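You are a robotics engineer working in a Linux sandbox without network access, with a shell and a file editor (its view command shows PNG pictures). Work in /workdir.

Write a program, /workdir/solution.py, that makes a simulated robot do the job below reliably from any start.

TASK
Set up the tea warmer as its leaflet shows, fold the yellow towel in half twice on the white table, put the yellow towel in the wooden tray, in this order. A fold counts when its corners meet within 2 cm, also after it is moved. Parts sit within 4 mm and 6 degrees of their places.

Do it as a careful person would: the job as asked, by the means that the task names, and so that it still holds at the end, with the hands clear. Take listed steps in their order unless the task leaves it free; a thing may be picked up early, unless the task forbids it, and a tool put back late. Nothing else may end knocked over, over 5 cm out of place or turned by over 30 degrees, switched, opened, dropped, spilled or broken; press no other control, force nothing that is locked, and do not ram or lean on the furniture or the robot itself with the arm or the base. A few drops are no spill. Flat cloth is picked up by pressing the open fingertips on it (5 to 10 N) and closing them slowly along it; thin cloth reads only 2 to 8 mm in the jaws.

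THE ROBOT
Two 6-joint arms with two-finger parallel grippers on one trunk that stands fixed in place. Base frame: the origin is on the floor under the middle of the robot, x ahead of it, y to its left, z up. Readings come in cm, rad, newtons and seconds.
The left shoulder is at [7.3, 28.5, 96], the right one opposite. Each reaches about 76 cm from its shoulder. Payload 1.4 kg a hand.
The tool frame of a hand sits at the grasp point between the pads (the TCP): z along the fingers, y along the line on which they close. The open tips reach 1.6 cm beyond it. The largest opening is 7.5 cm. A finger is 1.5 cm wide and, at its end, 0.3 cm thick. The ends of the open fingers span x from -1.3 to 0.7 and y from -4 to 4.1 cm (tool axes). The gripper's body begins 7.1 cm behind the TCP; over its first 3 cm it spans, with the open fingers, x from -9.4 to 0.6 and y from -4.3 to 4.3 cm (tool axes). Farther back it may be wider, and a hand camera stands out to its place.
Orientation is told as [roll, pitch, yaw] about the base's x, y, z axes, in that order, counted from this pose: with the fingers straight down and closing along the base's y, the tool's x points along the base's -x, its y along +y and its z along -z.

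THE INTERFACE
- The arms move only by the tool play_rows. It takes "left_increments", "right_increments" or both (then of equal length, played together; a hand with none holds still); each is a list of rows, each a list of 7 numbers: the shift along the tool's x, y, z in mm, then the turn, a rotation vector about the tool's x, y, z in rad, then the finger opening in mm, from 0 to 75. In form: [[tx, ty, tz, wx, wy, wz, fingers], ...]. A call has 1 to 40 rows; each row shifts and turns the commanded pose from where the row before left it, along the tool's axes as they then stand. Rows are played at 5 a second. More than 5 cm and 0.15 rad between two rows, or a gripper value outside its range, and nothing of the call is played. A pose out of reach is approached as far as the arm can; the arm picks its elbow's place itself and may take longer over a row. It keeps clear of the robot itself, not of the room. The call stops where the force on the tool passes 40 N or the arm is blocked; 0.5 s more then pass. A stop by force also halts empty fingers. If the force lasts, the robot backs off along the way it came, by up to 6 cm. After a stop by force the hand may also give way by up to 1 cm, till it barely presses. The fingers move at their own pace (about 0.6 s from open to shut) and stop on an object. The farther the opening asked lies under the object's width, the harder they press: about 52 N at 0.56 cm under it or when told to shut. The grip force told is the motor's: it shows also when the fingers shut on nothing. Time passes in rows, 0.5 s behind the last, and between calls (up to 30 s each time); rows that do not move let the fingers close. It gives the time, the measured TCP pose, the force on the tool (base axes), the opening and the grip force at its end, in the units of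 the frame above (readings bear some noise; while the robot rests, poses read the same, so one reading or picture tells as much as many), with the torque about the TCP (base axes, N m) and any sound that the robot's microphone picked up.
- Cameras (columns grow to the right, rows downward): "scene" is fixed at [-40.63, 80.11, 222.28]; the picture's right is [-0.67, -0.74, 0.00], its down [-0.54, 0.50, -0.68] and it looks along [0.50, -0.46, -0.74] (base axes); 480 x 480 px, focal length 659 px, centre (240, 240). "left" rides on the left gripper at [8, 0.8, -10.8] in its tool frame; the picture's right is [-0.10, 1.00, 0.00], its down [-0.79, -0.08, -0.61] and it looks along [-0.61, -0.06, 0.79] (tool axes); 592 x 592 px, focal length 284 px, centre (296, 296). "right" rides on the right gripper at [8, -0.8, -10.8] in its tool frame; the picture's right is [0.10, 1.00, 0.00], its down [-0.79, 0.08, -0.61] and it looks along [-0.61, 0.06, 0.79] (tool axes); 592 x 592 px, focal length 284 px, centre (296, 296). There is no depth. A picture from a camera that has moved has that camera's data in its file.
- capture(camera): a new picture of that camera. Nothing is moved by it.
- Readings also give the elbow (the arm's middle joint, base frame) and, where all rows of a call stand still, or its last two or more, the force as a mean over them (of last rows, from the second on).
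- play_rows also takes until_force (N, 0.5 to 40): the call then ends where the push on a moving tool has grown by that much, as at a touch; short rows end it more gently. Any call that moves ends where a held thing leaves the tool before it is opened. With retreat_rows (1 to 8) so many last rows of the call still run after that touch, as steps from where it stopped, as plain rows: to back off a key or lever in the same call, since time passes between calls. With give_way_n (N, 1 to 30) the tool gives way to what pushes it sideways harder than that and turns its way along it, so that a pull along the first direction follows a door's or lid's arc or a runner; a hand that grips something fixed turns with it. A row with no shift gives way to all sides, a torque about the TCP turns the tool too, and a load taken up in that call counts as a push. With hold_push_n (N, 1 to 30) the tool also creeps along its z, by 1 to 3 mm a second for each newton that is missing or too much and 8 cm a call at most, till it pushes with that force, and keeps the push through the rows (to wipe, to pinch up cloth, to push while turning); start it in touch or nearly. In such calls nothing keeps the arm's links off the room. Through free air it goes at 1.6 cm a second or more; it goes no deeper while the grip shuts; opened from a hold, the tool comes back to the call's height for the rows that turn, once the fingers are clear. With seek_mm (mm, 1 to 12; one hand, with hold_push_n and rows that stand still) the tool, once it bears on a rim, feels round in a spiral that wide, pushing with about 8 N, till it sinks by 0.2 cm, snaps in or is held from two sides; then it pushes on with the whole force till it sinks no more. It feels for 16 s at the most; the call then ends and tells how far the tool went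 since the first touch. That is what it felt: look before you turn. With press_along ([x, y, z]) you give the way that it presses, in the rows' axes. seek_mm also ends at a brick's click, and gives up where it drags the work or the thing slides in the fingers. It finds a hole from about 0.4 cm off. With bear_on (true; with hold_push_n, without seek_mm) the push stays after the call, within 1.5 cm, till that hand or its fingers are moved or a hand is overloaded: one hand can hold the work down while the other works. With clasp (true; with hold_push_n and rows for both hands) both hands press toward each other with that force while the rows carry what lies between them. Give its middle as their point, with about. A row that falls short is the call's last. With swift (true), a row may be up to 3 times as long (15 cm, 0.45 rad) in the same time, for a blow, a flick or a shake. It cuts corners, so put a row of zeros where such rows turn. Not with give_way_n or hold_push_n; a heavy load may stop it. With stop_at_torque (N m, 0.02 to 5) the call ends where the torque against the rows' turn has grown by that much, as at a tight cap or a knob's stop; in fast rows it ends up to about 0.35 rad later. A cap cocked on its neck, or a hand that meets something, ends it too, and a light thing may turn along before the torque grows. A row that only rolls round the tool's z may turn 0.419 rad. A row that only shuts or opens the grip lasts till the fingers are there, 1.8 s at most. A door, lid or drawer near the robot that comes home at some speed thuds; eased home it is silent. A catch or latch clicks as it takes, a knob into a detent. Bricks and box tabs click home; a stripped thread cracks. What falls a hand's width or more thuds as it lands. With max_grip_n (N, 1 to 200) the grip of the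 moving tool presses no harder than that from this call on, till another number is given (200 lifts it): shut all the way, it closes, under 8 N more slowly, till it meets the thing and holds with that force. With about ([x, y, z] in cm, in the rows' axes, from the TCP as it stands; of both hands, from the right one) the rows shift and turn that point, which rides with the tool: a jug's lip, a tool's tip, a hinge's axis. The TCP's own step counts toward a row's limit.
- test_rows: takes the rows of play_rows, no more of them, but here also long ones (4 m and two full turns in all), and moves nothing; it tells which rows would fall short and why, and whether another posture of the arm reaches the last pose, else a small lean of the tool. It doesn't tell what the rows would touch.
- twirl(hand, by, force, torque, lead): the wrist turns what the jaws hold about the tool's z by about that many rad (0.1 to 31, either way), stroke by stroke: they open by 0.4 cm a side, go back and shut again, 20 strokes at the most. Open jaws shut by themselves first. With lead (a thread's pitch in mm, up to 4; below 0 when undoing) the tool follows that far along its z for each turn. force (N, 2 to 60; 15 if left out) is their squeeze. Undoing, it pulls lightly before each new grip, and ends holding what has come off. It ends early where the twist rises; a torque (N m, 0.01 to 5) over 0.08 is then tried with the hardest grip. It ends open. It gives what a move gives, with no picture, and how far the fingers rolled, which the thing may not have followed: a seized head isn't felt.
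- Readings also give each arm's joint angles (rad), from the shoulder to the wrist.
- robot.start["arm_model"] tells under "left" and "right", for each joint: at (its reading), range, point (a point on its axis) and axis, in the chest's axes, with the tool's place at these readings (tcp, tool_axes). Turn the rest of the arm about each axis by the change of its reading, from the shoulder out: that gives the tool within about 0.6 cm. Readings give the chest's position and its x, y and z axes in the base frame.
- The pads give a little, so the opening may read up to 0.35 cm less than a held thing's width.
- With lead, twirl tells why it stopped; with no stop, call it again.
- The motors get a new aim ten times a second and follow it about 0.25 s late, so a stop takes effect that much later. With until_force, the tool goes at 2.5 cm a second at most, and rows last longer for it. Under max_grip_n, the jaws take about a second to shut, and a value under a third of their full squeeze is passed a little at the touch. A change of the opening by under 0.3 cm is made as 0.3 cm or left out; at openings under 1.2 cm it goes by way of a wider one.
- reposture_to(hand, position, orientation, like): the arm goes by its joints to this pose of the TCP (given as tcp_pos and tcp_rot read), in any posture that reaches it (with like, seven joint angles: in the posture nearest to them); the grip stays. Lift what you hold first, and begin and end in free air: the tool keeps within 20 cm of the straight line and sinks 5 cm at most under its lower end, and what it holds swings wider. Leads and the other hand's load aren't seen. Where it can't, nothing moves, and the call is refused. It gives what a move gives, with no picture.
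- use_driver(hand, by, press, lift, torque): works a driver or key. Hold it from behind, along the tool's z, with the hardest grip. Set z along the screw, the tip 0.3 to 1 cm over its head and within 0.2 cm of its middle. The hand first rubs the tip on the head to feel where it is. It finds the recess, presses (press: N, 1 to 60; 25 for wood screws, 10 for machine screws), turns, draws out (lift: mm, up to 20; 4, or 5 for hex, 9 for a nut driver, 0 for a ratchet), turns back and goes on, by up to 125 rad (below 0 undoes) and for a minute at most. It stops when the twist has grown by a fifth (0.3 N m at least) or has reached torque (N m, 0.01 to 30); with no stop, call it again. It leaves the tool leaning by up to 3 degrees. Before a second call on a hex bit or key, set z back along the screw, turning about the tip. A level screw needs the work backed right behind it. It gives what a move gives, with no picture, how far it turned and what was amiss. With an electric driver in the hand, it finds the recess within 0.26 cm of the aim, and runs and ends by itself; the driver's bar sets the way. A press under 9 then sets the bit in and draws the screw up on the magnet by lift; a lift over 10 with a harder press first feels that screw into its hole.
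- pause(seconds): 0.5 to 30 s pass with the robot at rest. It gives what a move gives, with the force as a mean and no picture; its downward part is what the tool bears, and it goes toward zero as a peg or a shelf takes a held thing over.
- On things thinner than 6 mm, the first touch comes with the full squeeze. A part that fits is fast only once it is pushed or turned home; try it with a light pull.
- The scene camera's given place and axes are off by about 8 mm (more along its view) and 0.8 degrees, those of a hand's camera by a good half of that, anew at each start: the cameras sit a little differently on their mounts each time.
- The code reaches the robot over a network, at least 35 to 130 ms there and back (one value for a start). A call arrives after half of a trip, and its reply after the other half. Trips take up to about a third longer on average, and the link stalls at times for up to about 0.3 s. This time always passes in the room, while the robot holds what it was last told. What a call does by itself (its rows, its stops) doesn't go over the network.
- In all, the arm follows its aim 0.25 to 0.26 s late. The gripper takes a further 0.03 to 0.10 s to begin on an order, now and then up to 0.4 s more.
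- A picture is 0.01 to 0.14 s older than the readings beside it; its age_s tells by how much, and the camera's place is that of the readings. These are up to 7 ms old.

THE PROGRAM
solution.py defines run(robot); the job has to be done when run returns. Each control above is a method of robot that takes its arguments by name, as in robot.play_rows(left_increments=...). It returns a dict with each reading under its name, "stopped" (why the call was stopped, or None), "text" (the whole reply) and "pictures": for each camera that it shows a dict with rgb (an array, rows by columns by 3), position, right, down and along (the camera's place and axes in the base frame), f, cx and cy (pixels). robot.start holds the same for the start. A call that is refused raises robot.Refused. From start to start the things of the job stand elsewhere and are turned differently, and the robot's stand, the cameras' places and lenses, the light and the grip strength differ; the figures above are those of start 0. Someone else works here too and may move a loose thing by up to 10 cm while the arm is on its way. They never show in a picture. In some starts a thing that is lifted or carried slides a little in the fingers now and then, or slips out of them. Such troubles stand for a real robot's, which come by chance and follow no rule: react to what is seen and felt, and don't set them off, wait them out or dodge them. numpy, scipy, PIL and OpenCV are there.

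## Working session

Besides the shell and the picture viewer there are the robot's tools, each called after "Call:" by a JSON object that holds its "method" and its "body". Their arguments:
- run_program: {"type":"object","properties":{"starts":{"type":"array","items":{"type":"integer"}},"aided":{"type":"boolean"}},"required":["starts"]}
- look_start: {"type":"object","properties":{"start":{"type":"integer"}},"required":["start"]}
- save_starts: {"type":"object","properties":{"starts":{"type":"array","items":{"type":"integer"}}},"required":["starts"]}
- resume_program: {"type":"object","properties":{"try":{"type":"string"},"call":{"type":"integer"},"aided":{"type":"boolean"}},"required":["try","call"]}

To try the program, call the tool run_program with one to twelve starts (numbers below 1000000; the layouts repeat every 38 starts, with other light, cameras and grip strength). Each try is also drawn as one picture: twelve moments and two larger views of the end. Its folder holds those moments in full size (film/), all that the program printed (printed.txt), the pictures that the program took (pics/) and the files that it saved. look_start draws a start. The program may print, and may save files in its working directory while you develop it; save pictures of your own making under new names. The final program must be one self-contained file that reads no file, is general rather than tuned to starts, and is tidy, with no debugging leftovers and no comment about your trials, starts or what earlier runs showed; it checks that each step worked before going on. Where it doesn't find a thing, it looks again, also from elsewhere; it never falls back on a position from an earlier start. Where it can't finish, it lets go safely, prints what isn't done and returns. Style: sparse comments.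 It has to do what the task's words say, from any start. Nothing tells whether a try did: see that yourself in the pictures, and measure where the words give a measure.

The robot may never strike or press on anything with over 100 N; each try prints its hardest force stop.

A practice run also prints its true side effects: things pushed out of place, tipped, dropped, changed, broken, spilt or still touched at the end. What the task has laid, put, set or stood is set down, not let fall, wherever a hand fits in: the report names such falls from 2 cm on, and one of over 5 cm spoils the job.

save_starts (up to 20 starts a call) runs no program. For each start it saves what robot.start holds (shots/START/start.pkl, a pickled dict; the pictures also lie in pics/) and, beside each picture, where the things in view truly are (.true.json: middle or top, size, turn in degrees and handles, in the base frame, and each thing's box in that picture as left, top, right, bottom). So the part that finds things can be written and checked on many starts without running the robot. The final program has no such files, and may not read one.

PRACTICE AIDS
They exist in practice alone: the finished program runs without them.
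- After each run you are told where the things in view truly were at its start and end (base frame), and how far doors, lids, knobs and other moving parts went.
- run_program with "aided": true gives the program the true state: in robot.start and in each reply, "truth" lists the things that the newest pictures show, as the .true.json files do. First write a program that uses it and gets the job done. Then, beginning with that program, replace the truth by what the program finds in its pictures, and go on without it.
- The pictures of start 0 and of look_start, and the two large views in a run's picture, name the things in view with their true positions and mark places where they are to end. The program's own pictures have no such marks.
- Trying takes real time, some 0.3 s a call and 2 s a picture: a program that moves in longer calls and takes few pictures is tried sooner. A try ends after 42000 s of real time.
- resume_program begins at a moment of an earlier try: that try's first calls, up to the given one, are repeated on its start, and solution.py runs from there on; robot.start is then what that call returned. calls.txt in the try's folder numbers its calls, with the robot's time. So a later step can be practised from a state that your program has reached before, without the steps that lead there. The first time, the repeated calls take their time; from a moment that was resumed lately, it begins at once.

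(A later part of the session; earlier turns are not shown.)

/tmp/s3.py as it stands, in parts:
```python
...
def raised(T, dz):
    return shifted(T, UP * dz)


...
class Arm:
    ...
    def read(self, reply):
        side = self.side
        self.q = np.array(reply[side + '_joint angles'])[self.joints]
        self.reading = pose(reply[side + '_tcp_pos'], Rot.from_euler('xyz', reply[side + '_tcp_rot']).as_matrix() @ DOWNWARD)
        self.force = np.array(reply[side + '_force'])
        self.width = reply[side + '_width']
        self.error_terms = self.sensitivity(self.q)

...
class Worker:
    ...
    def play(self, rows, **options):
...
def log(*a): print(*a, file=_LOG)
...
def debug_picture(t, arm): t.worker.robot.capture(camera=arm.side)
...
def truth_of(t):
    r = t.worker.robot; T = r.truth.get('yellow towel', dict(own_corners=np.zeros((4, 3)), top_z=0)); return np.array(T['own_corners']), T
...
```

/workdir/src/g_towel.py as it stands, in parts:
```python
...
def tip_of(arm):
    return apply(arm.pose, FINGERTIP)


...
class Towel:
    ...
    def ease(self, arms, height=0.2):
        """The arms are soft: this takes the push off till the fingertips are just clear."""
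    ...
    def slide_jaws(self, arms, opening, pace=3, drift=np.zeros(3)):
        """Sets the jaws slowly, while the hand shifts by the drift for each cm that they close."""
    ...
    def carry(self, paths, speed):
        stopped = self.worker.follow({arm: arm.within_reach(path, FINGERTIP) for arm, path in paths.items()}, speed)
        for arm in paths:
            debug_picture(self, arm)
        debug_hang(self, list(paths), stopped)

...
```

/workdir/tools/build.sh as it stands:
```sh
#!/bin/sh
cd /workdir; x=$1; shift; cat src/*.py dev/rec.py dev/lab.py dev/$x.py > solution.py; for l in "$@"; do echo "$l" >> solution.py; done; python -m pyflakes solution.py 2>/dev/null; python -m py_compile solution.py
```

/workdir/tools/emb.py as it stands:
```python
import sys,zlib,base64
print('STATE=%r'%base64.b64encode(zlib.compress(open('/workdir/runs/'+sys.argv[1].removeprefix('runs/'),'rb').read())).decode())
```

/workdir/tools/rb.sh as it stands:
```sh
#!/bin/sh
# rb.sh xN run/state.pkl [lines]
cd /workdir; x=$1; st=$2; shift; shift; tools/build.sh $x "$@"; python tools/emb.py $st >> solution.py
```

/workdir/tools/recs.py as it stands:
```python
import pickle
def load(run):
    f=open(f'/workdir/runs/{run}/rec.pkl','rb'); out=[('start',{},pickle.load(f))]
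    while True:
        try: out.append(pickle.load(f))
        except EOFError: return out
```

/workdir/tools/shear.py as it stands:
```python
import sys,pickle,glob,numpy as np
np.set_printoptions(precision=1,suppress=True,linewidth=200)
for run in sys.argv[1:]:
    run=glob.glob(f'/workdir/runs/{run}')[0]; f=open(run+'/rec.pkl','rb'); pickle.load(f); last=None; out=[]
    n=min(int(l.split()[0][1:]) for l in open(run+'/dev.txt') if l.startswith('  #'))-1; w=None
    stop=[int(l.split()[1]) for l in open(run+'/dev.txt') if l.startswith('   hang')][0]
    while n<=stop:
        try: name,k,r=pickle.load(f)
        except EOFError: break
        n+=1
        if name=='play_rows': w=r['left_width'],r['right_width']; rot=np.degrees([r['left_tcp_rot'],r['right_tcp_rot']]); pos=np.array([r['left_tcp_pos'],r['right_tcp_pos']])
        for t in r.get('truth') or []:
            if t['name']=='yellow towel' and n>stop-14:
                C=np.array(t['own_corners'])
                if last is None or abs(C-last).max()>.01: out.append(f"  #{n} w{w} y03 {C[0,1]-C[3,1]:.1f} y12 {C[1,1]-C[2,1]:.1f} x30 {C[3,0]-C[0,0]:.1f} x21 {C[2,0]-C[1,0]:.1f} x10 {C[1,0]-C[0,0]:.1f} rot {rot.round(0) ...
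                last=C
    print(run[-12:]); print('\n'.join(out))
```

```bash
cd /workdir && for r in 082_start16 074_start16 082_start15 082_start34; do echo == $r; grep -E "hang|RESULT (fed|miss|held|fold1|slid|located)|TOWEL" runs/$r/dev.txt | sed -n '1,/fold1/p' | sed 's/  */ /g' | cut -c1-200; done
```

```text
== 082_start16
TOWEL survey mine [ 35.6 11.5 37. -24.9 67.3 -24.5 66.1 11.8] true [ 35.4 11.2 74.2 36.6 -25. 74.3 66.7 -24.9 74.1 65.5 11.4 74.1] top 74.3 open 1.0
RESULT located [47.2 -6.3] 0.0 0.95
RESULT slid 0 # 36 0-3 [-30. -0.1 0.1] 1-2 [-30. -0.5] flap [-1.4 36. ] max 47.5 top 0.3
RESULT located [47.5 -6.3] 0.0 0.89
RESULT miss left [-0.18 -0.33] [0. 0.]
RESULT fed left 0.0 [0.63 0.69]
RESULT located [47.2 -6.5] 0.0 0.93
RESULT miss right [-0.08 -0.03] [0. 0.]
RESULT fed right 0.0 [0.54 0.47]
RESULT fed left 0.0 [1.36 1.66]
RESULT fed right 0.0 [1.21 1.23]
RESULT held [0.23, 0.18]
 hang 70 [47. -6.5 18.8] [0.23, 0.18] [ -0.9 18.4 4.4 -0.2 -17.6 4.7 0.4 -17. 4.7 -0.2 19. 7.5]
 hang 73 [57.4 -0.8 20.2] [0.21, 0.18] [ -1.4 18.1 5.7 -0.1 -17.8 6.5 0.5 -17. 6.4 -0.2 18.7 8.9]
 hang 76 [39.2 -0.8 3. ] [0.21, 0.18] [ 11.7 17. 1.8 11.6 -17.6 0.1 11.8 -16.6 0.3 9. 17.8 1.9]
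 hang 80 [36.5 -0.7 7.8] [2.0, 1.98] [ 14.2 17. 1.7 14.3 -17.8 0.1 14.5 -16.8 0.3 11.4 17.7 1.8]
RESULT fold1 # 82 0-3 [ 2.8 -0.7 -0.1] 1-2 [-0.2 -1. ] top 4.0
== 074_start16
TOWEL survey mine [ 35.6 11.3 36.8 -24.8 67.3 -24.5 66. 11.8] true [ 35.4 11.2 74.2 36.6 -25. 74.3 66.7 -24.9 74.1 65.5 11.4 74.1] top 74.3 open 1.0
RESULT located [44.9 -6.3] -1.5 0.96
RESULT slid 0 # 38 0-3 [-30.1 0.3 0. ] 1-2 [-30. 0.] flap [-0.75 35.95] max 47.5 top 0.3
RESULT located [45.4 -6.3] -1.5 0.93
RESULT miss left [-0.31 -0.07] [0. 0.]
RESULT fed left 0.0 [0.6 0.65]
RESULT located [44.7 -6.6] 0.0 0.96
RESULT miss right [-0.05 -0.22] [0. 0.]
RESULT fed right 0.0 [0.55 0.34]
RESULT fed left 0.0 [1.3 1.3]
RESULT fed right 0.0 [1.26 0.99]
RESULT held [0.18, 0.23]
 hang 73 [44.9 -6.6 18.9] [0.18, 0.21] [ 1.5 18.1 3.6 -0.1 -18. 4.7 0.6 -18.9 6.8 1.3 16.8 6.7]
 hang 76 [57.3 -0.6 20. ] [0.18, 0.21] [ -1.8 18.1 4.4 -1.5 -17.9 6.4 -0. -19. 8.6 -0. 16.4 7.7]
 hang 79 [39.2 -0.6 3.3] [0.18, 0.21] [ 12.4 16.8 1.6 12.2 -17.5 0.1 9.8 -18.4 0.2 9.1 15.4 3.8]
 hang 83 [36.4 -0.4 7.9] [1.98, 2.0] [ 15. 16.7 1.7 15. -17.8 0.1 12.7 -18.7 0.2 11.7 15. 4.1]
RESULT fold1 # 85 0-3 [ 3.3 1.7 -2.4] 1-2 [2.3 0.9] top 4.9
== 082_start15
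TOWEL survey mine [ 30.7 26.2 31.7 -10. 62.1 -9.8 61. 26.4] true [ 30.4 26.2 74.2 31.6 -10. 74.3 61.7 -9.9 74.1 60.5 26.4 74.1] top 74.3 open 1.0
RESULT located [41.9 8.4] 0.0 0.96
RESULT slid 0 # 36 0-3 [-30.1 0.1 0.1] 1-2 [-30. -0.4] flap [-1.15 36.05] max 47.6 top 0.3
RESULT located [41.9 8.7] 0.0 0.92
RESULT miss left [-0.11 -0. ] [0. 0.]
RESULT fed left 0.0 [0.55 0.48]
RESULT located [42.4 8.7] -1.5 0.94
RESULT miss right [0.04 0.17] [0. 0.]
RESULT fed right 0.0 [0.4 0.5]
RESULT fed left 0.0 [1.31 1.4 ]
RESULT fed right 0.0 [1.12 1.35]
RESULT held [0.19, 0.2]
 hang 74 [41.6 8.3 19.3] [0.19, 0.2] [ -0.4 18.3 4.9 -0.3 -17.8 5.3 0.2 -18.5 5.6 0.1 17.4 4.8]
 hang 77 [51.8 13.2 20.1] [0.19, 0.2] [ 0.1 18.1 5.9 0.4 -18. 6.7 1.7 -18.6 7. 0.7 17.2 5.7]
 hang 80 [33.4 14. 3.8] [0.18, 0.19] [ 11.8 16.6 1.9 10.1 -18. 0.1 10. -18.4 0.2 11.9 15.9 3.8]
 hang 84 [30.7 13.8 8.5] [1.98, 1.99] [ 14.1 16.8 1.9 12.8 -17.9 0.1 12.8 -18.3 0.2 14.4 16.1 3.6]
RESULT fold1 # 86 0-3 [-0.3 0.7 -1.7] 1-2 [0. 0.4] top 3.7
== 082_start34
TOWEL survey mine [40.8 31.4 41.8 -4.9 72.3 -4.8 71.1 31.5] true [40.4 31.2 74.2 41.6 -5. 74.3 71.7 -4.9 74.1 70.5 31.4 74.1] top 74.3 open 1.0
RESULT located [51.8 14.2] 0.0 0.96
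RESULT slid 0 # 36 0-3 [-30. 0.1 0.1] 1-2 [-30.1 -0.4] flap [-1.25 36.05] max 47.6 top 0.3
RESULT located [51.8 14.7] 0.0 0.91
RESULT miss left [-0.25 -0.07] [0. 0.]
RESULT fed left 0.0 [0.34 0.54]
RESULT located [52.5 13.7] -3.0 0.83
RESULT miss right [-0.1 -0.45] [0. 0.]
RESULT fed right 0.0 [0.5 0.44]
RESULT fed left 0.0 [1.03 1.26]
RESULT fed right 0.0 [1.31 0.99]
RESULT held [0.2, 0.2]
 hang 76 [51.6 14.6 19.2] [0.2, 0.2] [ -0.6 18.7 5.1 0.1 -17. 4.6 0.7 -18.2 4.8 -0.1 17.4 5.2]
 hang 79 [62.7 18.9 20.5] [0.2, 0.2] [ 0.4 18.2 6.1 2.1 -17.4 7.3 3.5 -18.4 7.5 1. 16.9 6.3]
 hang 82 [44.4 19.2 3.8] [0.2, 0.2] [ 11.3 16.5 0.9 10.2 -17.3 0.1 10.8 -17.9 0.2 11.1 15.7 4. ]
 hang 86 [41.8 18.9 8.4] [1.98, 1.98] [ 13.5 17.2 1.7 12.8 -17.1 0.1 13.4 -17.6 0.2 13.5 15.8 4. ]
RESULT fold1 # 88 0-3 [ 0. 1.4 -2.3] 1-2 [-0.6 0.5] top 4.0
```

```bash
cd /workdir && sed -n '/slid 0/,/held/p' runs/082_start16/dev.txt | grep -vE "^  #|travel" | cut -c1-200; echo; sed -n '/slid 0/,/held/p' runs/074_start16/dev.txt | grep -E "match|press|miss"; ls runs/082_start16/plan_0[2-6]*
```

```text
RESULT slid 0 # 36 0-3 [-30.   -0.1   0.1] 1-2 [-30.   -0.5] flap [-1.4 36. ] max 47.5 top 0.3
     met tray:1.00/137  
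RESULT located [47.5 -6.3] 0.0 0.89
   match [-0.05  0.05] 0.0 0.99
   match [-0.25  0.  ] 0.0 0.97
   press left 43 [ 0.1  0.  -0.6] slope [0.1] 7.3
   match [-0.05 -0.3 ] 0.0 0.96
RESULT miss left [-0.18 -0.33] [0. 0.]
RESULT fed left 0.0 [0.63 0.69]
     met warme:0.58/172 ball:0.98/62  
RESULT located [47.2 -6.5] 0.0 0.93
   match [-0.1  0. ] 0.0 0.98
   match [-0.15  0.  ] 0.0 0.98
   press right 53 [0.1 0.  0.1] slope [-0.1] 8.1
   match [0. 0.] 0.0 0.98
RESULT miss right [-0.08 -0.03] [0. 0.]
RESULT fed right 0.0 [0.54 0.47]
RESULT fed left 0.0 [1.36 1.66]
RESULT fed right 0.0 [1.21 1.23]
RESULT held [0.23, 0.18]

   travel left [45.    9.15 84.57] -90 height 94.5 miss [ 0.01  0.1  -0.02]
   match [-0.25 -0.1 ] 0.5 0.98
   match [-0.25 -0.05] 0.5 0.98
   press left 45 [ 0.2 -0.1 -0.6] slope [0.1] 6.3
   match [-0.15 -0.15] 0.5 0.97
RESULT miss left [-0.31 -0.07] [0. 0.]
   travel right [ 45.35 -21.79  84.57] 90 height 98.7 miss [-0.29  0.04 -0.37]
   match [0.05 0.  ] -1.0 0.98
   match [-0.1   0.15] -1.0 0.98
   press right 55 [ 0.1 -0.   0. ] slope [-0.] 8.3
   match [ 0.05 -0.25] -1.0 0.96
RESULT miss right [-0.05 -0.22] [0. 0.]
runs/082_start16/plan_021.jpg
runs/082_start16/plan_023.jpg
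runs/082_start16/plan_025.jpg
runs/082_start16/plan_027.jpg
runs/082_start16/plan_036.jpg
runs/082_start16/plan_038.jpg
runs/082_start16/plan_040.jpg
runs/082_start16/plan_044.jpg
runs/082_start16/plan_046.jpg
runs/082_start16/plan_048.jpg
runs/082_start16/plan_050.jpg
runs/082_start16/plan_054.jpg
runs/082_start16/plan_056.jpg
runs/082_start16/plan_058.jpg
runs/082_start16/plan_059.jpg
```

```bash
cd /workdir && python tools/pm.py 2 720 full 082_start16:p27,p36,p38,p44 && python - <<'E'
import cv2
im=cv2.imread('/workdir/view/m.png'); print(im.shape)
import numpy as np
cv2.imwrite('/workdir/view/m.png', np.vstack([im[:440], im[720:1160]]))
E
python tools/shear.py 082_start16 | tail -22
```

```text
(1440, 1440, 3)
/082_start16
  #57 w(2.29, 2.31) y03 -0.4 y12 -0.4 x30 27.0 x21 27.5 x10 0.8 rot [   3.    1. -101.   -1.    1.   76.] pos [ 47.2   8.2  76.1  47.1 -22.1  75.8]
  #62 w(2.26, 2.29) y03 -0.4 y12 -0.4 x30 26.9 x21 27.5 x10 0.8 rot [   4.    1. -101.   -1.    1.   76.] pos [ 47.2   8.2  76.3  47.1 -22.1  75.8]
  #64 w(2.26, 2.29) y03 -0.4 y12 -0.5 x30 26.7 x21 27.7 x10 0.7 rot [   3.    1. -101.   -1.    2.   76.] pos [ 47.    8.3  76.4  46.8 -22.2  76. ]
  #65 w(2.26, 2.29) y03 -0.6 y12 -0.7 x30 26.6 x21 27.7 x10 1.0 rot [   3.    1. -101.   -1.    2.   76.] pos [ 46.9   8.3  76.6  46.8 -22.2  76.3]
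  #66 w(2.26, 2.29) y03 -0.7 y12 -0.8 x30 26.6 x21 27.8 x10 1.1 rot [   3.    1. -101.   -1.    2.   76.] pos [ 46.8   8.4  76.9  46.8 -22.3  76.7]
  #67 w(0.23, 0.18) y03 -0.8 y12 -0.9 x30 25.1 x21 25.9 x10 1.6 rot [   3.    1. -101.   -1.    1.   76.] pos [ 46.8   8.2  77.1  46.7 -22.2  76.8]
  #68 w(0.23, 0.18) y03 -0.6 y12 -0.5 x30 1.3 x21 0.9 x10 0.3 rot [   6.   -1. -101.   -1.    1.   76.] pos [ 46.2   8.9  95.3  46.8 -22.3  94.7]
  #69 w(0.23, 0.18) y03 -0.6 y12 -0.6 x30 1.2 x21 0.7 x10 0.6 rot [   6.   -1. -101.   -1.    1.   76.] pos [ 46.2   8.9  95.3  46.8 -22.3  94.7]
  #70 w(0.23, 0.18) y03 -0.6 y12 -0.6 x30 0.7 x21 0.6 x10 0.7 rot [   6.   -1. -101.   -1.    1.   76.] pos [ 46.2   8.9  95.3  46.8 -22.3  94.7]
  #71 w(0.21, 0.18) y03 -0.6 y12 -0.9 x30 0.5 x21 1.1 x10 1.1 rot [  16.   -1. -101.  -17.   -8.   76.] pos [ 56.1  14.9  96.7  56.6 -16.8  96.1]
```

View /workdir/view/m.png

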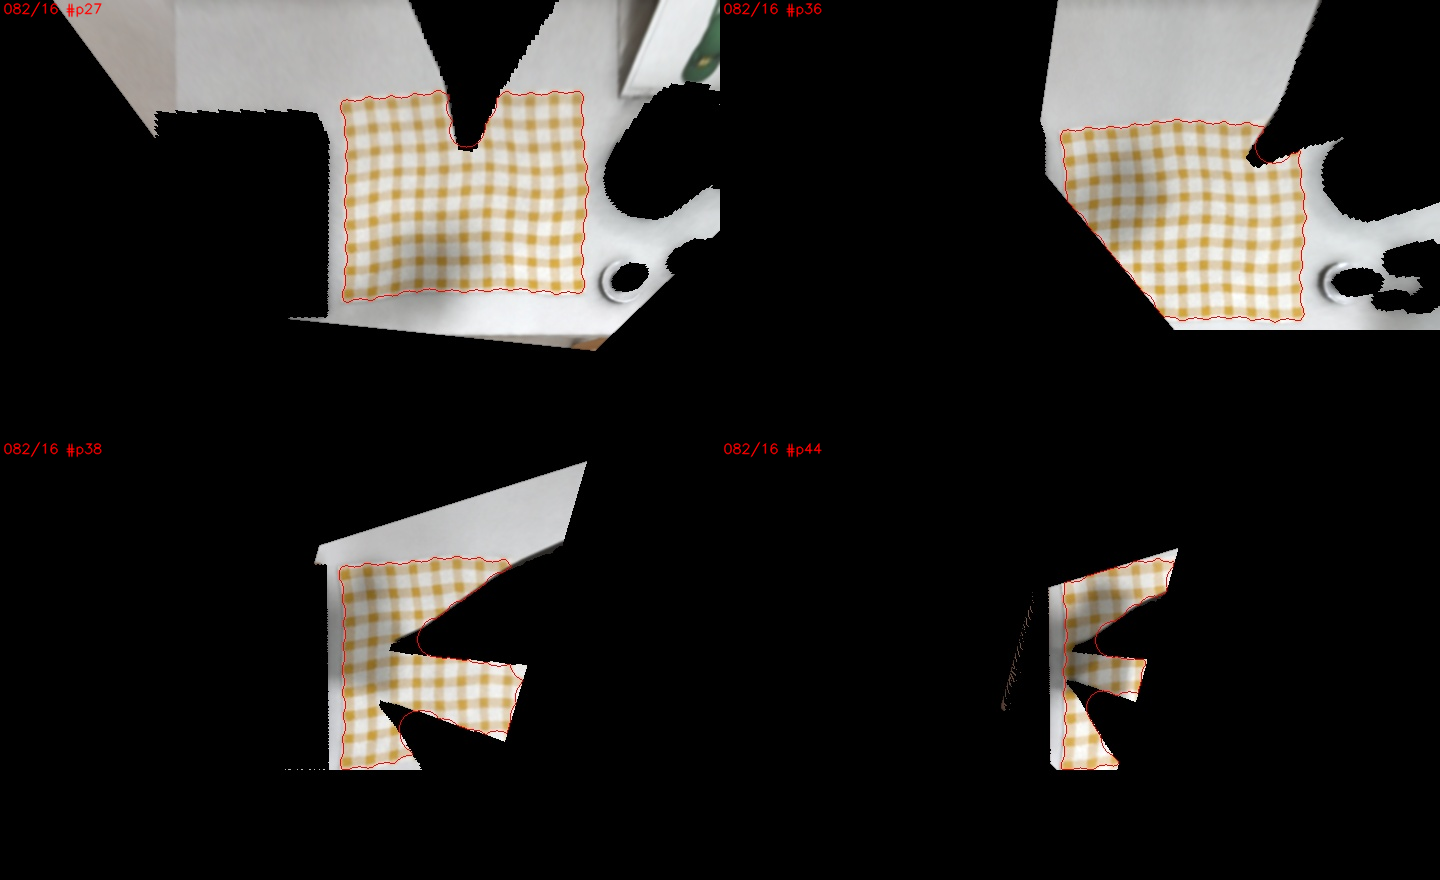

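```bash
cd /workdir && cat tools/recs.py tools/shear.py; cat > tools/gx.py <<'E'
import sys,glob,numpy as np
sys.path.insert(0,'/workdir/tools')
from recs import load
np.set_printoptions(precision=1,suppress=True,linewidth=200)
for run in sys.argv[1:]:
    start,calls=load('/workdir/runs/'+run); print(run)
    txt=open('/workdir/runs/'+run+'/dev.txt').read().split('RESULT held')[0]
    n=int([l for l in txt.splitlines() if l.startswith('  #')][-1].split()[0][1:])
    last=None
    for i,(name,k,r) in enumerate(calls,1):
        T=[t for t in r.get('truth') or [] if t['name']=='yellow towel']
        if 'left_tcp_pos' in r: last=r
        if T and n-22<=i<=n+2 and name=='play_rows':
            C=np.array(T[0]['own_corners']); L,R=np.array(last['left_tcp_pos']),np.array(last['right_tcp_pos'])
            print(i,''.join(a[0] for a in k if 'incre' in a),'w',last['left_width'],last['right_width'],'L',L,'c0',C[0],'c3',C[3],'| R',R,'c1',C[1],'c2',C[2],T[0]['top_z'])
E
python tools/gx.py 082_start16 074_start16 | sed 's/  */ /g'
```

```text
import pickle
def load(run):
    f=open(f'/workdir/runs/{run}/rec.pkl','rb'); out=[('start',{},pickle.load(f))]
    while True:
        try: out.append(pickle.load(f))
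        except EOFError: return out
import sys,pickle,glob,numpy as np
np.set_printoptions(precision=1,suppress=True,linewidth=200)
for run in sys.argv[1:]:
    run=glob.glob(f'/workdir/runs/{run}')[0]; f=open(run+'/rec.pkl','rb'); pickle.load(f); last=None; out=[]
    n=min(int(l.split()[0][1:]) for l in open(run+'/dev.txt') if l.startswith('  #'))-1; w=None
    stop=[int(l.split()[1]) for l in open(run+'/dev.txt') if l.startswith('   hang')][0]
    while n<=stop:
        try: name,k,r=pickle.load(f)
        except EOFError: break
        n+=1
        if name=='play_rows': w=r['left_width'],r['right_width']; rot=np.degrees([r['left_tcp_rot'],r['right_tcp_rot']]); pos=np.array([r['left_tcp_pos'],r['right_tcp_pos']])
        for t in r.get('truth') or []:
            if t['name']=='yellow towel' and n>stop-14:
                C=np.array(t['own_corners'])
                if last is None or abs(C-last).max()>.01: out.append(f"  #{n} w{w} y03 {C[0,1]-C[3,1]:.1f} y12 {C[1,1]-C[2,1]:.1f} x30 {C[3,0]-C[0,0]:.1f} x21 {C[2,0]-C[1,0]:.1f} x10 {C[1,0]-C[0,0]:.1f} rot {rot.round(0).ravel()} pos {pos.ravel()}")
                last=C
    print(run[-12:]); print('\n'.join(out))Traceback (most recent call last):
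  File "/workdir/tools/gx.py", line 6, in <module>
    start,calls=load('/workdir/runs/'+run); print(run)
                ~~~~^^^^^^^^^^^^^^^^^^^^^^
  File "/workdir/tools/recs.py", line 3, in load
    f=open(f'/workdir/runs/{run}/rec.pkl','rb'); out=[('start',{},pickle.load(f))]
FileNotFoundError: [Errno 2] No such file or directory: '/workdir/runs//workdir/runs/082_start16/rec.pkl'
```

```bash
cd /workdir && sed -i "s#start,calls=load('/workdir/runs/'+run)#calls=load(run)[1:]#" tools/gx.py && python tools/gx.py 082_start16 074_start16 | sed 's/  */ /g; s/\[ /[/g; s/ \]/]/g'
```

```text
082_start16
45 l w 3.77 7.49 L [47. 8.2 76.1] c0 [31.8 11.6 74.2] c3 [60.5 11.8 74.1] | R [26.6 -39.7 98.3] c1 [32.4 -24.7 74.3] c2 [62.5 -24.4 74.1] 74.7
47 r w 3.77 4.81 L [47. 8.2 76.1] c0 [31.8 11.6 74.2] c3 [60.5 11.8 74.1] | R [47.9 -21.9 85.] c1 [32.4 -24.7 74.3] c2 [62.5 -24.4 74.1] 74.7
49 r w 3.77 4.81 L [47. 8.2 76.1] c0 [31.8 11.6 74.2] c3 [60.5 11.8 74.1] | R [47.3 -22.1 78.7] c1 [32.4 -24.7 74.3] c2 [62.5 -24.4 74.1] 74.7
51 r w 3.77 4.81 L [47. 8.2 76.1] c0 [31.8 11.6 74.2] c3 [60.5 11.8 74.1] | R [46.9 -22.1 77.8] c1 [32.4 -24.7 74.3] c2 [62.5 -24.4 74.1] 74.7
52 r w 3.77 4.81 L [47. 8.2 76.1] c0 [31.8 11.6 74.2] c3 [60.5 11.8 74.1] | R [47. -22. 76.7] c1 [32.4 -24.7 74.3] c2 [62.5 -24.4 74.1] 74.7
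53 r w 3.77 4.81 L [47. 8.2 76.1] c0 [31.8 11.6 74.2] c3 [60.5 11.8 74.1] | R [47.1 -22. 75.8] c1 [32.4 -24.7 74.3] c2 [62.5 -24.4 74.1] 74.7
55 r w 3.77 3.85 L [47. 8.2 76.1] c0 [31.8 11.4 74.2] c3 [60.5 11.7 74.1] | R [47.1 -22. 75.8] c1 [33. -24.9 74.3] c2 [62. -24.6 74.1] 75.0
57 lr w 2.29 2.31 L [47.2 8.2 76.1] c0 [32.9 11.4 74.2] c3 [59.9 11.8 74.1] | R [47.1 -22.1 75.8] c1 [33.7 -24.9 74.3] c2 [61.2 -24.5 74.1] 75.7
60 lr w 2.26 2.29 L [47.2 8.2 76.2] c0 [32.9 11.4 74.2] c3 [59.9 11.8 74.1] | R [47.1 -22. 75.8] c1 [33.7 -24.9 74.3] c2 [61.2 -24.5 74.1] 75.7
61 lr w 2.26 2.29 L [47.2 8.1 76.2] c0 [32.9 11.4 74.2] c3 [59.9 11.8 74.1] | R [47.1 -22.1 75.8] c1 [33.7 -24.9 74.3] c2 [61.2 -24.5 74.1] 75.7
62 lr w 2.26 2.29 L [47.2 8.2 76.3] c0 [32.9 11.4 74.2] c3 [59.8 11.8 74.1] | R [47.1 -22.1 75.8] c1 [33.7 -24.9 74.3] c2 [61.2 -24.5 74.1] 75.7
63 lr w 2.26 2.29 L [47.2 8.2 76.3] c0 [32.9 11.4 74.2] c3 [59.8 11.8 74.1] | R [47.1 -22.1 75.9] c1 [33.7 -24.9 74.3] c2 [61.2 -24.5 74.1] 75.7
64 lr w 2.26 2.29 L [47. 8.3 76.4] c0 [32.9 11.5 74.2] c3 [59.6 11.9 74.1] | R [46.8 -22.2 76.] c1 [33.6 -24.8 74.3] c2 [61.3 -24.3 74.1] 75.7
65 lr w 2.26 2.29 L [46.9 8.3 76.6] c0 [32.7 11.5 74.2] c3 [59.3 12.1 74.1] | R [46.8 -22.2 76.3] c1 [33.7 -24.8 74.3] c2 [61.4 -24.1 74.1] 75.9
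66 lr w 2.26 2.29 L [46.8 8.4 76.9] c0 [32.6 11.5 74.2] c3 [59.2 12.2 74.1] | R [46.8 -22.3 76.7] c1 [33.7 -24.8 74.3] c2 [61.5 -24. 74.1] 75.9
67 lr w 0.23 0.18 L [46.8 8.2 77.1] c0 [32.7 11.5 74.2] c3 [57.8 12.3 74.1] | R [46.7 -22.2 76.8] c1 [34.3 -24.7 74.3] c2 [60.2 -23.8 74.1] 76.5
68 lr w 0.23 0.18 L [46.2 8.9 95.3] c0 [45.9 11.9 78.4] c3 [47.2 12.5 81.5] | R [46.8 -22.3 94.7] c1 [46.2 -24. 78.6] c2 [47.1 -23.5 78.7] 94.5
074_start16
49 r w 3.77 4.81 L [45.4 7.9 76.1] c0 [30.1 11.8 74.2] c3 [58.9 11.4 74.1] | R [45.3 -21.9 85.] c1 [30. -24.5 74.2] c2 [60.1 -24.8 74.1] 75.1
51 r w 3.77 4.81 L [45.4 7.9 76.1] c0 [30.1 11.8 74.2] c3 [58.9 11.4 74.1] | R [44.5 -22. 78.7] c1 [30. -24.5 74.2] c2 [60.1 -24.8 74.1] 75.1
53 r w 3.77 4.81 L [45.4 7.9 76.1] c0 [30.1 11.8 74.2] c3 [58.9 11.4 74.1] | R [44.5 -22. 78.] c1 [30. -24.5 74.2] c2 [60.1 -24.8 74.1] 75.1
54 r w 3.77 4.81 L [45.4 7.9 76.1] c0 [30.1 11.8 74.2] c3 [58.9 11.4 74.1] | R [44.6 -22. 76.6] c1 [30. -24.5 74.2] c2 [60.1 -24.8 74.1] 75.1
55 r w 3.77 4.81 L [45.5 7.9 76.1] c0 [30.1 11.8 74.2] c3 [58.9 11.4 74.1] | R [44.6 -22.1 75.8] c1 [30. -24.5 74.2] c2 [60.1 -24.8 74.1] 75.1
57 r w 3.77 3.85 L [45.5 7.9 76.1] c0 [30. 11.7 74.2] c3 [58.9 11.3 74.1] | R [44.6 -22.1 75.8] c1 [30.5 -24.6 74.3] c2 [59.6 -25. 74.1] 75.2
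59 lr w 2.34 2.34 L [45.5 7.9 76.1] c0 [30.7 11.6 74.2] c3 [58.2 11.3 74.1] | R [44.6 -22.1 75.8] c1 [31.3 -24.7 74.2] c2 [58.9 -25. 74.1] 76.0
62 lr w 2.34 2.34 L [45.5 7.9 76.1] c0 [30.7 11.6 74.2] c3 [58.2 11.3 74.1] | R [44.6 -22.2 75.8] c1 [31.3 -24.7 74.3] c2 [58.9 -25. 74.1] 76.0
63 lr w 2.34 2.34 L [45.5 7.9 76.1] c0 [30.7 11.6 74.2] c3 [58.2 11.3 74.1] | R [44.6 -22.2 75.9] c1 [31.3 -24.7 74.3] c2 [58.9 -25. 74.1] 76.0
64 lr w 2.34 2.34 L [45.5 7.9 76.2] c0 [30.7 11.6 74.2] c3 [58.2 11.3 74.1] | R [44.5 -22.1 75.9] c1 [31.3 -24.7 74.2] c2 [58.9 -25. 74.1] 76.0
65 lr w 2.34 2.31 L [45.4 7.9 76.2] c0 [30.7 11.6 74.2] c3 [58.2 11.3 74.1] | R [44.6 -22.1 76.] c1 [31.4 -24.7 74.2] c2 [59. -25. 74.1] 76.2
66 lr w 2.31 2.31 L [45.4 8.1 76.3] c0 [30.7 11.6 74.2] c3 [58.1 11.3 74.1] | R [44.5 -22.2 76.3] c1 [31.3 -24.7 74.3] c2 [59. -25. 74.1] 76.3
67 lr w 2.31 2.31 L [45.1 8.1 76.4] c0 [30.7 11.6 74.2] c3 [58.1 11.3 74.1] | R [44.4 -22.3 76.6] c1 [31.3 -24.7 74.3] c2 [59. -25. 74.1] 76.4
68 l w 2.31 2.31 L [45.1 8. 76.7] c0 [30.7 11.6 74.2] c3 [58.1 11.3 74.1] | R [44.4 -22.3 76.6] c1 [31.3 -24.7 74.3] c2 [59. -25. 74.1] 76.4
69 l w 2.31 2.31 L [45.1 8. 77.] c0 [30.7 11.6 74.2] c3 [58.1 11.3 74.1] | R [44.4 -22.3 76.6] c1 [31.3 -24.7 74.3] c2 [59. -25. 74.1] 76.4
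70 lr w 0.18 0.23 L [45.2 7.9 77.2] c0 [30.4 11.5 74.2] c3 [56.4 10.5 74.1] | R [44.3 -22.2 76.7] c1 [31.3 -24.8 74.2] c2 [57.2 -25.6 74.1] 75.9
71 lr w 0.18 0.21 L [44.5 8.5 95.5] c0 [44.4 11.6 77.4] c3 [45.1 10.2 80.6] | R [44.4 -22.3 94.5] c1 [45.3 -24.5 78.7] c2 [45.6 -25.5 80.8] 93.7
```

```bash
cd /workdir && cat > tools/gx.py <<'E'
import sys,glob,numpy as np
sys.path.insert(0,'/workdir/tools')
from recs import load
np.set_printoptions(precision=1,suppress=True,linewidth=200,sign='+')
for pat in sys.argv[1:]:
  for run in sorted(glob.glob('/workdir/runs/'+pat)):
    run=run.split('/')[-1]; calls=load(run)[1:]
    full=open('/workdir/runs/'+run+'/dev.txt').read()
    if 'RESULT held' not in full or not full.lstrip().startswith('#1 '): continue
    txt=full.split('RESULT held')[0]
    n=int([l for l in txt.splitlines() if l.startswith('  #')][-1].split()[0][1:])
    S={}; C=None
    for i,(name,k,r) in enumerate(calls,1):
        T=[t for t in r.get('truth') or [] if t['name']=='yellow towel']
        if T: C=np.array(T[0]['own_corners'])
        if name=='play_rows' and C is not None: S[i]=(C,np.array([r['left_tcp_pos'],r['right_tcp_pos']]),np.array([r['left_width'],r['right_width']]))
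    ks=sorted(k for k in S if k<=n); nar=[k for k in ks if S[k][2].max()<2.6 and S[k][2].min()>2][0]; pre=ks[-2]; 
    while S[pre][2].min()<2: pre=max(k for k in ks if k<pre)
    def d(k): C,P,_=S[k]; return np.array([2*P[0,0]-C[0,0]-C[3,0],2*P[1,0]-C[1,0]-C[2,0]])
    def span(k): C=S[k][0]; return np.array([C[3,0]-C[0,0],C[2,0]-C[1,0]])
    k0=max(k for k in ks if k<nar); h=min(k for k in S if k>n); C=S[h][0]; hang=np.array([C[3,2]-C[0,2],C[2,2]-C[1,2]])
    f=[l for l in full.splitlines() if 'fold1' in l]
    off=hang-d(n)
    print(run.replace('_start','/'),'first',d(k0)+off,'stroke',d(nar)-d(k0),'ease',d(pre)-d(nar),'shut',d(n)-d(pre),'fed',span(pre)-span(n),'hang',hang,'dz',S[pre][1][:,2]-S[nar][1][:,2],'edge',round(S[k0][0][:2,0].min(),1),f[0].split('#')[1][4:].replace('  ',' ') if f else '')
E
python tools/gx.py '07[0-4]_*' '082_*' | sed 's/  */ /g; s/\[ /[/g; s/ \]/]/g'
```

```text
073/0 first [+0.4 +0.9] stroke [+0. -0.] ease [-0.4 -0.2] shut [+0.4 -0.1] fed [+1.1 +0.7] hang [+0.5 +0.5] dz [+0.7 +0.7] edge 30.2 0-3 [-0.3 0.8 -2.8] 1-2 [0.3 1.] top 3.8
073/14 first [+0.5 +0.8] stroke [+0. +0.] ease [-0.9 -0.4] shut [+0.6 +0.1] fed [+1.4 +0.7] hang [+0.2 +0.5] dz [+0.6 +0.7] edge 34.6 0-3 [-0.2 1.1 -2.3] 1-2 [0.2 1.] top 3.8
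073/15 first [+0.6 -0.9] stroke [-0. +0.] ease [-1.3 -0.] shut [+0.6 +1.9] fed [+0.9 +3.3] hang [-0.2 +1.] dz [+0.9 +0.7] edge 24.9 0-3 [-0.3 2.7 -1.3] 1-2 [1.1 1.5] top 4.3
073/19 first [+1.1 +0.1] stroke [-0.1 -0.1] ease [-0.8 -0.3] shut [+0. +0.6] fed [+1.3 +2.2] hang [+0.2 +0.3] dz [+0.9 +0.7] edge 24.3 0-3 [-0.3 1.7 -2.3] 1-2 [0.1 0.9] top 4.1
073/21 first [+0.7 -1.5] stroke [+0. +0.1] ease [-0.2 -0.] shut [-0.3 +2.] fed [+0.7 +3.] hang [+0.3 +0.6] dz [+0.6 +0.6] edge 18.3 0-3 [0.2 2. -1.7] 1-2 [-0.4 0.8] top 3.9
073/8 first [+0.3 +0.3] stroke [+0.1 -0.5] ease [-1.1 -0.8] shut [+1.1 +1.2] fed [+0.9 +1.3] hang [+0.5 +0.2] dz [+0.6 +0.6] edge 34.8 0-3 [-0.5 0.6 -2.1] 1-2 [-0.5 0.6] top 3.2
074/12 first [+0.8 +0.2] stroke [-0. -0.1] ease [-0.4 -0.3] shut [-0.5 +0.7] fed [+1.2 +0.9] hang [-0.2 +0.5] dz [+1. +0.9] edge 18.9 0-3 [-0.9 0.6 -1.9] 1-2 [0.2 0.9] top 3.0
074/14 first [+1. -0.2] stroke [+0.1 -0.5] ease [-0.8 -0.6] shut [-0.1 +1.7] fed [+1.1 +1.6] hang [+0.2 +0.4] dz [+0.8 +0.8] edge 34.7 0-3 [-0.6 0.9 -2.1] 1-2 [0.5 0.9] top 3.4
074/15 first [+1.4 +0.2] stroke [+0.2 -0.6] ease [-1.4 -0.7] shut [+0.1 +1.6] fed [+1.2 +1.3] hang [+0.3 +0.4] dz [+0.7 +0.8] edge 24.9 0-3 [-0.2 0.4 -2.1] 1-2 [0.4 0.7] top 3.2
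074/16 first [+1.7 +1.] stroke [+0. -0.1] ease [-0.5 -0.4] shut [+2.1 +1.5] fed [+1.4 +1.8] hang [+3.2 +2.1] dz [+1. +0.8] edge 30.0 0-3 [3.3 1.7 -2.4] 1-2 [2.3 0.9] top 4.9
074/3 first [+0.8 -0.8] stroke [+0. -0.1] ease [-0.5 -0.9] shut [-0. +1.6] fed [+0.9 +1.5] hang [+0.3 -0.2] dz [+0.8 +0.8] edge 30.1 0-3 [-0.2 0.5 -2.1] 1-2 [-0.1 0.6] top 3.0
074/34 first [+0.4 -0.7] stroke [+0.2 +0.1] ease [-0.8 -0.5] shut [+0.5 +1.7] fed [+1. +0.3] hang [+0.2 +0.6] dz [+0.9 +0.9] edge 34.5 0-3 [0.1 1.9 -2.4] 1-2 [-0.1 1.4] top 5.1
082/15 first [+0.3 +0.3] stroke [+0. -0.1] ease [-1.1 -0.8] shut [+0.7 +0.9] fed [+1.7 +1.4] hang [-0.1 +0.3] dz [+1. +0.8] edge 27.2 0-3 [-0.3 0.7 -1.7] 1-2 [0. 0.4] top 3.7
082/16 first [+1.8 +0.4] stroke [-0.3 +0.] ease [+0.2 -1.] shut [+1.3 +0.7] fed [+1.5 +1.9] hang [+3.1 +0.1] dz [+0.7 +1.] edge 31.8 0-3 [2.8 -0.7 -0.1] 1-2 [-0.2 -1.] top 4.0
082/21 first [+0.4 -0.2] stroke [+0. +0.] ease [-0.1 -0.5] shut [-0.2 +0.9] fed [+2. +1.6] hang [+0.1 +0.2] dz [+0.9 +0.7] edge 21.1 0-3 [-0.3 0.7 -2.] 1-2 [0. 0.6] top 6.4
082/34 first [+0.3 -0.3] stroke [-0. -0.1] ease [-1.1 -0.8] shut [+0.9 +1.4] fed [+2.4 +1.4] hang [+0.1 +0.2] dz [+1. +0.8] edge 36.7 0-3 [0. 1.4 -2.3] 1-2 [-0.6 0.5] top 4.0
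```

```bash
cd /workdir && cat dev/y1.py tools/dv.py; grep -h "mount left" runs/07[34]_*/dev.txt runs/082_*/dev.txt | cut -c1-100; grep -n "def camera_mount" -A48 src/c_vision.py
```

```text
exec(open('/workdir/tools/dv.py').read())
from recs import load
np.set_printoptions(precision=2, suppress=True, linewidth=200)
def replay(run, upto=10**9):
    rec=load(run); files=sorted(glob.glob(f'/workdir/runs/{run}/pics/*.png')); caps=[i for i,r in enumerate(rec) if r[0]=='capture']
    files=dict(zip(caps,files[-len(caps):]))
    for i,(name,k,r) in enumerate(rec[:upto+1]):
        if name=='capture': r['pictures'][k['camera']]['rgb']=cv2.imread(files[i])[...,::-1].copy()
        yield i,name,k,r
if __name__=='__main__':
    run=sys.argv[1]; it=replay(run,int(sys.argv[2])); start=next(it)[3]
    class Rb: pass
    rb=Rb(); rb.start=start; w=Worker(rb); truth={}
    for i,name,k,r in replay(run,int(sys.argv[2])):
        for t in r.get('truth') or []: truth[t['name']]=t
    for n,T in true_poses(truth.values()).items(): w.world.put(w.things[n],T,[.003]*3+[1e-4]*3)
    for i,name,k,r in it:
        if name=='play_rows':
            for a in w.arms: a.read(r)
        if name=='capture':
            arm=w.left if k['camera']=='left' else w.right
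            rb.capture=lambda camera: r
            view=w.picture(arm); w.world.forget(arm,Arm.SPREAD); arm.errors*=0
            met=w.world.fit(view,arm,w.world.known(),True)
            e=arm.error_terms@arm.errors
            print(i,arm.side,'q',arm.q,'err',e[:3],np.degrees(e[3:]),'age',r['pictures'][k['camera']].get('age_s'),np.mean(list(met.values()) or [0]).round(2))
import sys,os; sys.path.insert(0,'/workdir/tools')
from common import *
import time
def log(*a): print(*a)
for _f in sorted(glob.glob('/workdir/src/*.py')): exec(compile(open(_f).read(),_f,'exec'))
NAMES={'green tea warmer':'warmer','tealight':'tealight','cross grate':'grate','green teapot':'teapot','ginger piece':'ginger','steel infuser':'infuser','blooming tea ball':'ball','green teapot lid':'lid','little dish':'dish'}
def true_poses(truth):
    out={}
    for t in truth:
        if t['name'] in NAMES:
            n=NAMES[t['name']]; T=pose([*t['centre'][:2],74.42 if n=='ball' else 74.],turn(UP*np.radians(t['yaw'])))
            if n=='teapot': T=T@pose([-.18,0,0])
            out[n]=T
    return out
def shot_truth(s):
    out={}
    for f in glob.glob(f'/workdir/shots/{s}/pics/*.true.json'):
        for t in json.load(open(f))['things']: out[t['name']]=t
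    return list(out.values())
def overlay(view,edges=None,s=1,rows=400):
    im=cv2.resize(view.rgb[:rows],None,fx=s,fy=s,interpolation=cv2.INTER_CUBIC)
    for th,E in (edges or view.edges).items():
        T=th.place; u,n,a=image_normals(view,apply(T,E[:,:3]),E[:,3:6]@T[:3,:3].T)
        e,b=edge_offsets(view.image,u,n,E[:,6:],np.full(len(E),3.)); ok=(b>.04)&(abs(e)<.6+1.5*np.hypot(.35,.025*norm(a,axis=1)))
        for q,k in zip(u,ok): cv2.circle(im,(int(q[0]*s),int(q[1]*s)),1,(0,0,255) if k else (255,0,0),-1)
    return im
   mount left [  7.67   0.95 -10.97] 0.9807692307692307
   mount left [  7.94   0.8  -10.68] 0.8942307692307693
   mount left [  8.02   0.98 -10.6 ] 0.9134615384615384
   mount left [  7.66   1.1  -10.67] 0.9423076923076923
   mount left [  7.94   1.24 -10.88] 0.9615384615384616
   mount left [  7.75   0.74 -10.89] 0.9807692307692307
   mount left [  7.77   0.91 -10.61] 0.9807692307692307
   mount left [  7.94   0.8  -10.68] 0.9038461538461539
   mount left [  8.02   0.98 -10.6 ] 0.9134615384615384
   mount left [  7.68   0.86 -11.32] 0.375
   mount left [ 7.02  0.72 -9.84] 0.9326923076923077
   mount left [  8.37   1.04 -11.26] 0.9711538461538461
   mount left [  8.02   0.98 -10.6 ] 0.9134615384615384
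   mount left [  7.67   0.85 -11.3 ] 0.36538461538461536
   mount left [  7.94   1.24 -10.88] 0.9615384615384616
   mount left [  8.37   1.04 -11.26] 0.9711538461538461
106:def camera_mount(view, reading, opening):
107-    """The camera's pose in the frame of the fingers, fitted to their outline in a picture of the empty hand."""
108-    sides = []
109-    for s in (1, -1):
110-        corners = (FINGER_OUTLINE + [0, opening / 2, 0]) * [1, s, 1]
111-        for a, b, n in zip(corners, corners[1:], (12, 12, 2, 4, 22)):
112-            sides += [np.r_[a + (b - a) * t, (b - a) * s] for t in 0.05 + 0.9 * (np.arange(n) + 0.5) / n]
113-    X, tangents = np.split(np.array(sides), 2, axis=1)
114-    nominal = view.pose = inv(reading) @ view.pose
115-    prior = np.repeat([0.35, 0.005], 3) ** -2.0
116-    for reach in (24, 18, 14, 10, 6, 4, 3, 2, 2):
117-        N = unit(np.cross(tangents, X - view.pose[:3, 3]))
118-        u, n, a = image_normals(view, X, N * np.sign(N[0, 1]))
119-        image = np.log(view.image + 0.25) if reach > 4 else view.image * 1.6
120-        e, strength = edge_offsets(image, u, n, np.tile(DARK, (len(X), 1)), np.full(len(X), reach))
121-        w = (strength > 0.1) / (1 + (e / max(0.5, reach / 2.5)) ** 2) ** 2 / 0.09
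122-        J = -np.c_[a, np.cross(X - view.pose[:3, 3], a)]
123-        step = np.linalg.solve(J.T @ (J * w[:, None]) + np.diag(prior), J.T @ (w * e) + prior * gap(view.pose, nominal))
124-        view.pose = nudged(view.pose, step)
125-    return view.pose, np.mean((abs(e) < 0.8) & (strength > 0.1))
126-
127-
128-# ---------------------------------------------------------------- what is where
129-
130-OUTLINE_CHANNEL = {'green': GREEN, 'yellow': YELLOW, 'black': DARK, 'grey': DARK, 'olive': np.array([-0.3, 0.0, -0.7]),
131-                   'brown': np.array([0.4, -0.5, -0.5])}
132-ON_TABLE = (0.5, 0.5, 0.02, 0.002, 0.002, 0.04)
133-
134-
135-class World:
136-    """One Kalman filter over the arms' errors and the parts' poses, fed by edges in the hand cameras' pictures."""
137-
138-    def __init__(self, arms):
139-        self.arms = arms
140-        self.things = all_things()
141-        self.slots, size = {}, 0
142-        for item, n in [(arm, len(Arm.SPREAD)) for arm in arms] + [(thing, 6) for thing in self.things.values()]:
143-            self.slots[item], size = slice(size, size + n), size + n
144-        self.cov = np.eye(size)
145-        for arm in arms:
146-            self.forget(arm, Arm.SPREAD)
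147-
148-    def forget(self, item, spread):
149-        slot = self.slots[item]
150-        self.cov[slot], self.cov[:, slot] = 0, 0
151-        self.cov[slot, slot] = np.diag(np.square(spread))
152-
153-    def loosen(self, thing, amount):
154-        """Allows for a shift on its base, or for a slide and a swing between the fingers."""
```

```bash
cd /workdir && python tools/pm.py 3 480 110,130,480,420 082_start16:44,58 082_start15:46 082_start15:60 082_start34:46,60; grep -E "capture|press" runs/082_start15/dev.txt | sed -n 14,30p | cut -c1-60
```

```text
   press left 31 [ 0.2 -0.1 -0.2] slope [0.2] 4.4
  #33 capture {'camera': 'left'} 0.9s
  #36 capture {'camera': 'left'} 0.6s
  #38 capture {'camera': 'left'} 0.7s
  #40 capture {'camera': 'left'} 0.6s
   press left 45 [0.2 0.1 0.1] slope [ 0.3  0.3 -0.1] 8.0
  #46 capture {'camera': 'left'} 0.8s
  #48 capture {'camera': 'left'} 0.9s
  #50 capture {'camera': 'right'} 1.0s
  #52 capture {'camera': 'right'} 0.6s
   press right 57 [-0.1 -0.1 -0. ] slope [-0.4 -0.4 -0.1] 9.
  #58 capture {'camera': 'right'} 0.7s
  #60 capture {'camera': 'right'} 0.9s
  #62 capture {'camera': 'left'} 0.7s
  #63 capture {'camera': 'right'} 1.8s
  #73 capture {'camera': 'left'} 1.0s
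  #74 capture {'camera': 'right'} 0.8s
```

View /workdir/view/m.png

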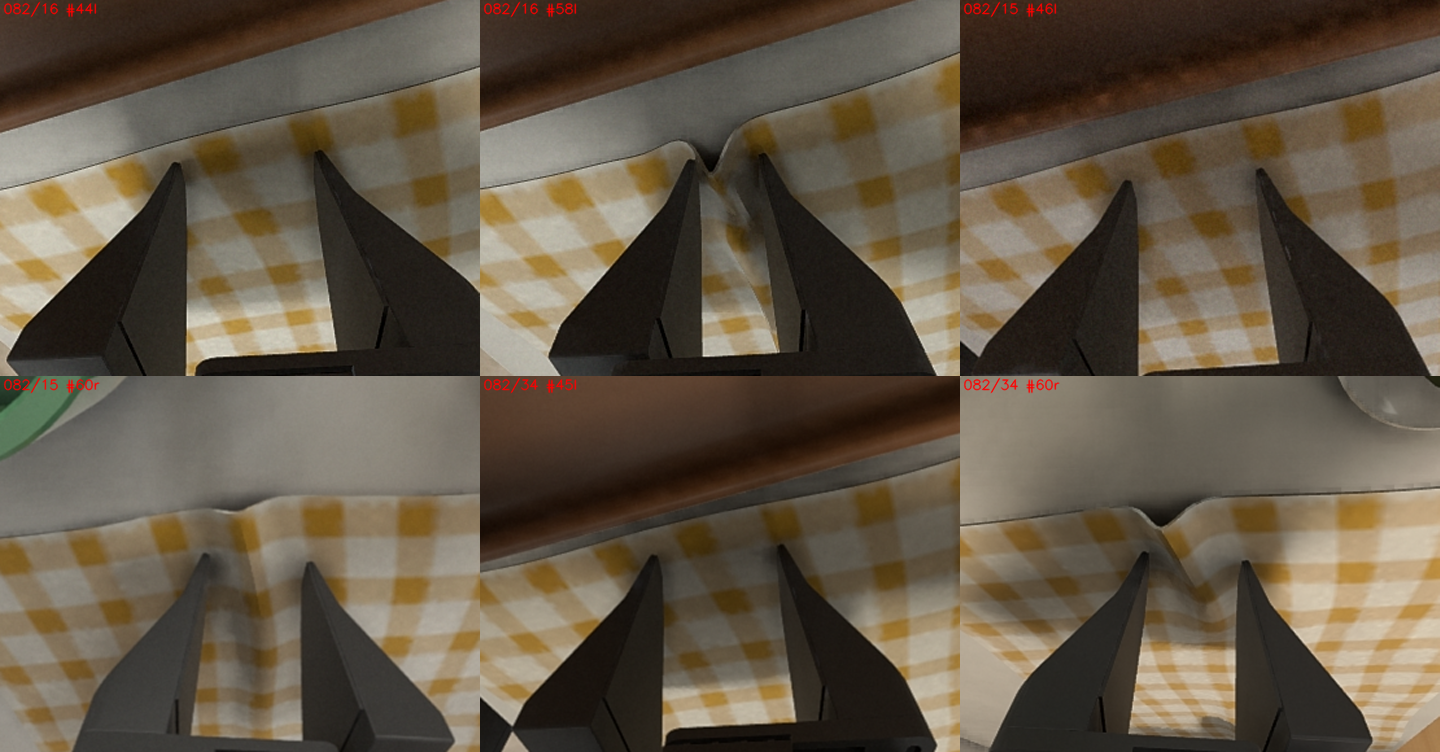

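```bash
cd /workdir && cat dev/x15.py; cat dev/v5.txt | head -30; grep STATE runs/082_start16/dev.txt; cat tools/ed.py
```

```text
def run(robot):
    robot = Rec(robot)
    try:
        w = load_state(robot, STATE); pretend(w); t = Towel(w); t.corners = w.corners
        unkeep(t, w)
        L, R = w.arms; arm = L
        def keep(name): w.corners = t.corners; w.keep = t.brink, pack_sheet(t.sheet); save_state(w, name)
        def look(tag):
            t.survey(.8, 1); result(t, tag); log('RESULT   ', truth_of(t)[0].ravel().round(1))
        g = dict(globals(), **locals()); exec(V, g)
    except Exception:
        log(traceback.format_exc()); print(traceback.format_exc()[-100:])
V='''
C = t.strip(); opening = 3.6; lean, roll = 18, 55
def hand(u, z):
    point, inward = t.rim(x)
    return sidelong(on_table(point + u * inward, z), bearing_of(inward) - 90, lean, roll, opening)
def mark(tag):
    debug_picture(t, L); point, inward = t.rim(x); tip = apply(L.pose, FINGERTIP + [0, L.width / 2 + .15, 0]); T = w.robot.truth['wooden tray']
    log('RESULT', w.robot.n, tag, 'tip', np.round([(tip[:2] - point) @ inward, tip[2] - 74], 2), T['centre'][:2], T['yaw'], 'mine', t.tray.pose[:3, 3], round(wrap(yaw_of(t.tray.pose), 180), 1), L.force)
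L.opening = opening
x = C[3, 0] - 8
w.travel(L, hand(6, 4)); w.look(L, t.tray)
w.move(L, hand(8, 2.5)); w.settle(L, hand(8, 1.3), 0.2, 0.15); mark('start')
w.jaws(L, *[opening] * 6, hold_push_n=2, press_along=(-L.pose[2, :3]).tolist()); mark('floor')
w.move(L, hand(8, 2.5))
w.settle(L, hand(8, 0.9), 0.2, 0.15); mark('0.9')
w.move(L, hand(5, 0.9), 0.5); mark('0.9')
w.move(L, hand(6, 4))
x = C[3, 0] + 4
w.move(L, hand(6, 4)); w.look(L, t.tray)
w.settle(L, hand(2.5, 1.5), 0.2, 0.15); mark('start')
for u in (1.5, 1.1, .8, .5, .2, -.1, -.4):
    w.move(L, hand(u, 1.5), 0.5); mark('')
w.move(L, hand(4, 4))
'''
STATE state.pkl call 25
STATE state1.pkl call 82
STATE state2.pkl call 126
STATE state3.pkl call 148
def sub(path, old, new, count=1):
    path = {'A':'src/a_core.py','B':'src/b_shapes.py','C':'src/c_vision.py','D':'src/d_motion.py','E':'src/e_tea.py','F':'src/f_cloth.py','G':'src/g_towel.py'}.get(path, path)
    s = open(path).read()
    assert old in s, (path, old)
    open(path, 'w').write(s.replace(old, new, count))
```

```bash
cd /workdir && cat > dev/v6.txt <<'E'
V='''
arms = [L, R]
def mark(tag):
    debug_picture(t, L); C = truth_of(t)[0]
    log('RESULT', w.robot.n, tag, L.width, R.width, 'L', tip_of(L), (C[[0, 3], 0] - tip_of(L)[0]), 'R', tip_of(R), (C[[1, 2], 0] - tip_of(R)[0]), C[[3,2],2]-C[[0,1],2], truth_of(t)[1]['top_z'])
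w.play({a: [[0, 0, 0, 0, 0, 0, 24]] for a in arms}); L.opening = R.opening = 2.4
mark('narrow')
t.ease(arms, 0.7); mark('eased')
for o in (1.8, 1.2, 0.6, 0):
    t.slide_jaws(arms, o); mark('shut')
t.carry({a: [raised(a.pose, 3)] for a in arms}, 1.8); mark('up')
t.carry({a: [raised(a.pose, 15)] for a in arms}, 1.8); mark('up')
'''
E
tools/rb.sh x15 runs/082_start16/state.pkl "$(cat dev/v6.txt)"
```

```text
(no output)
```

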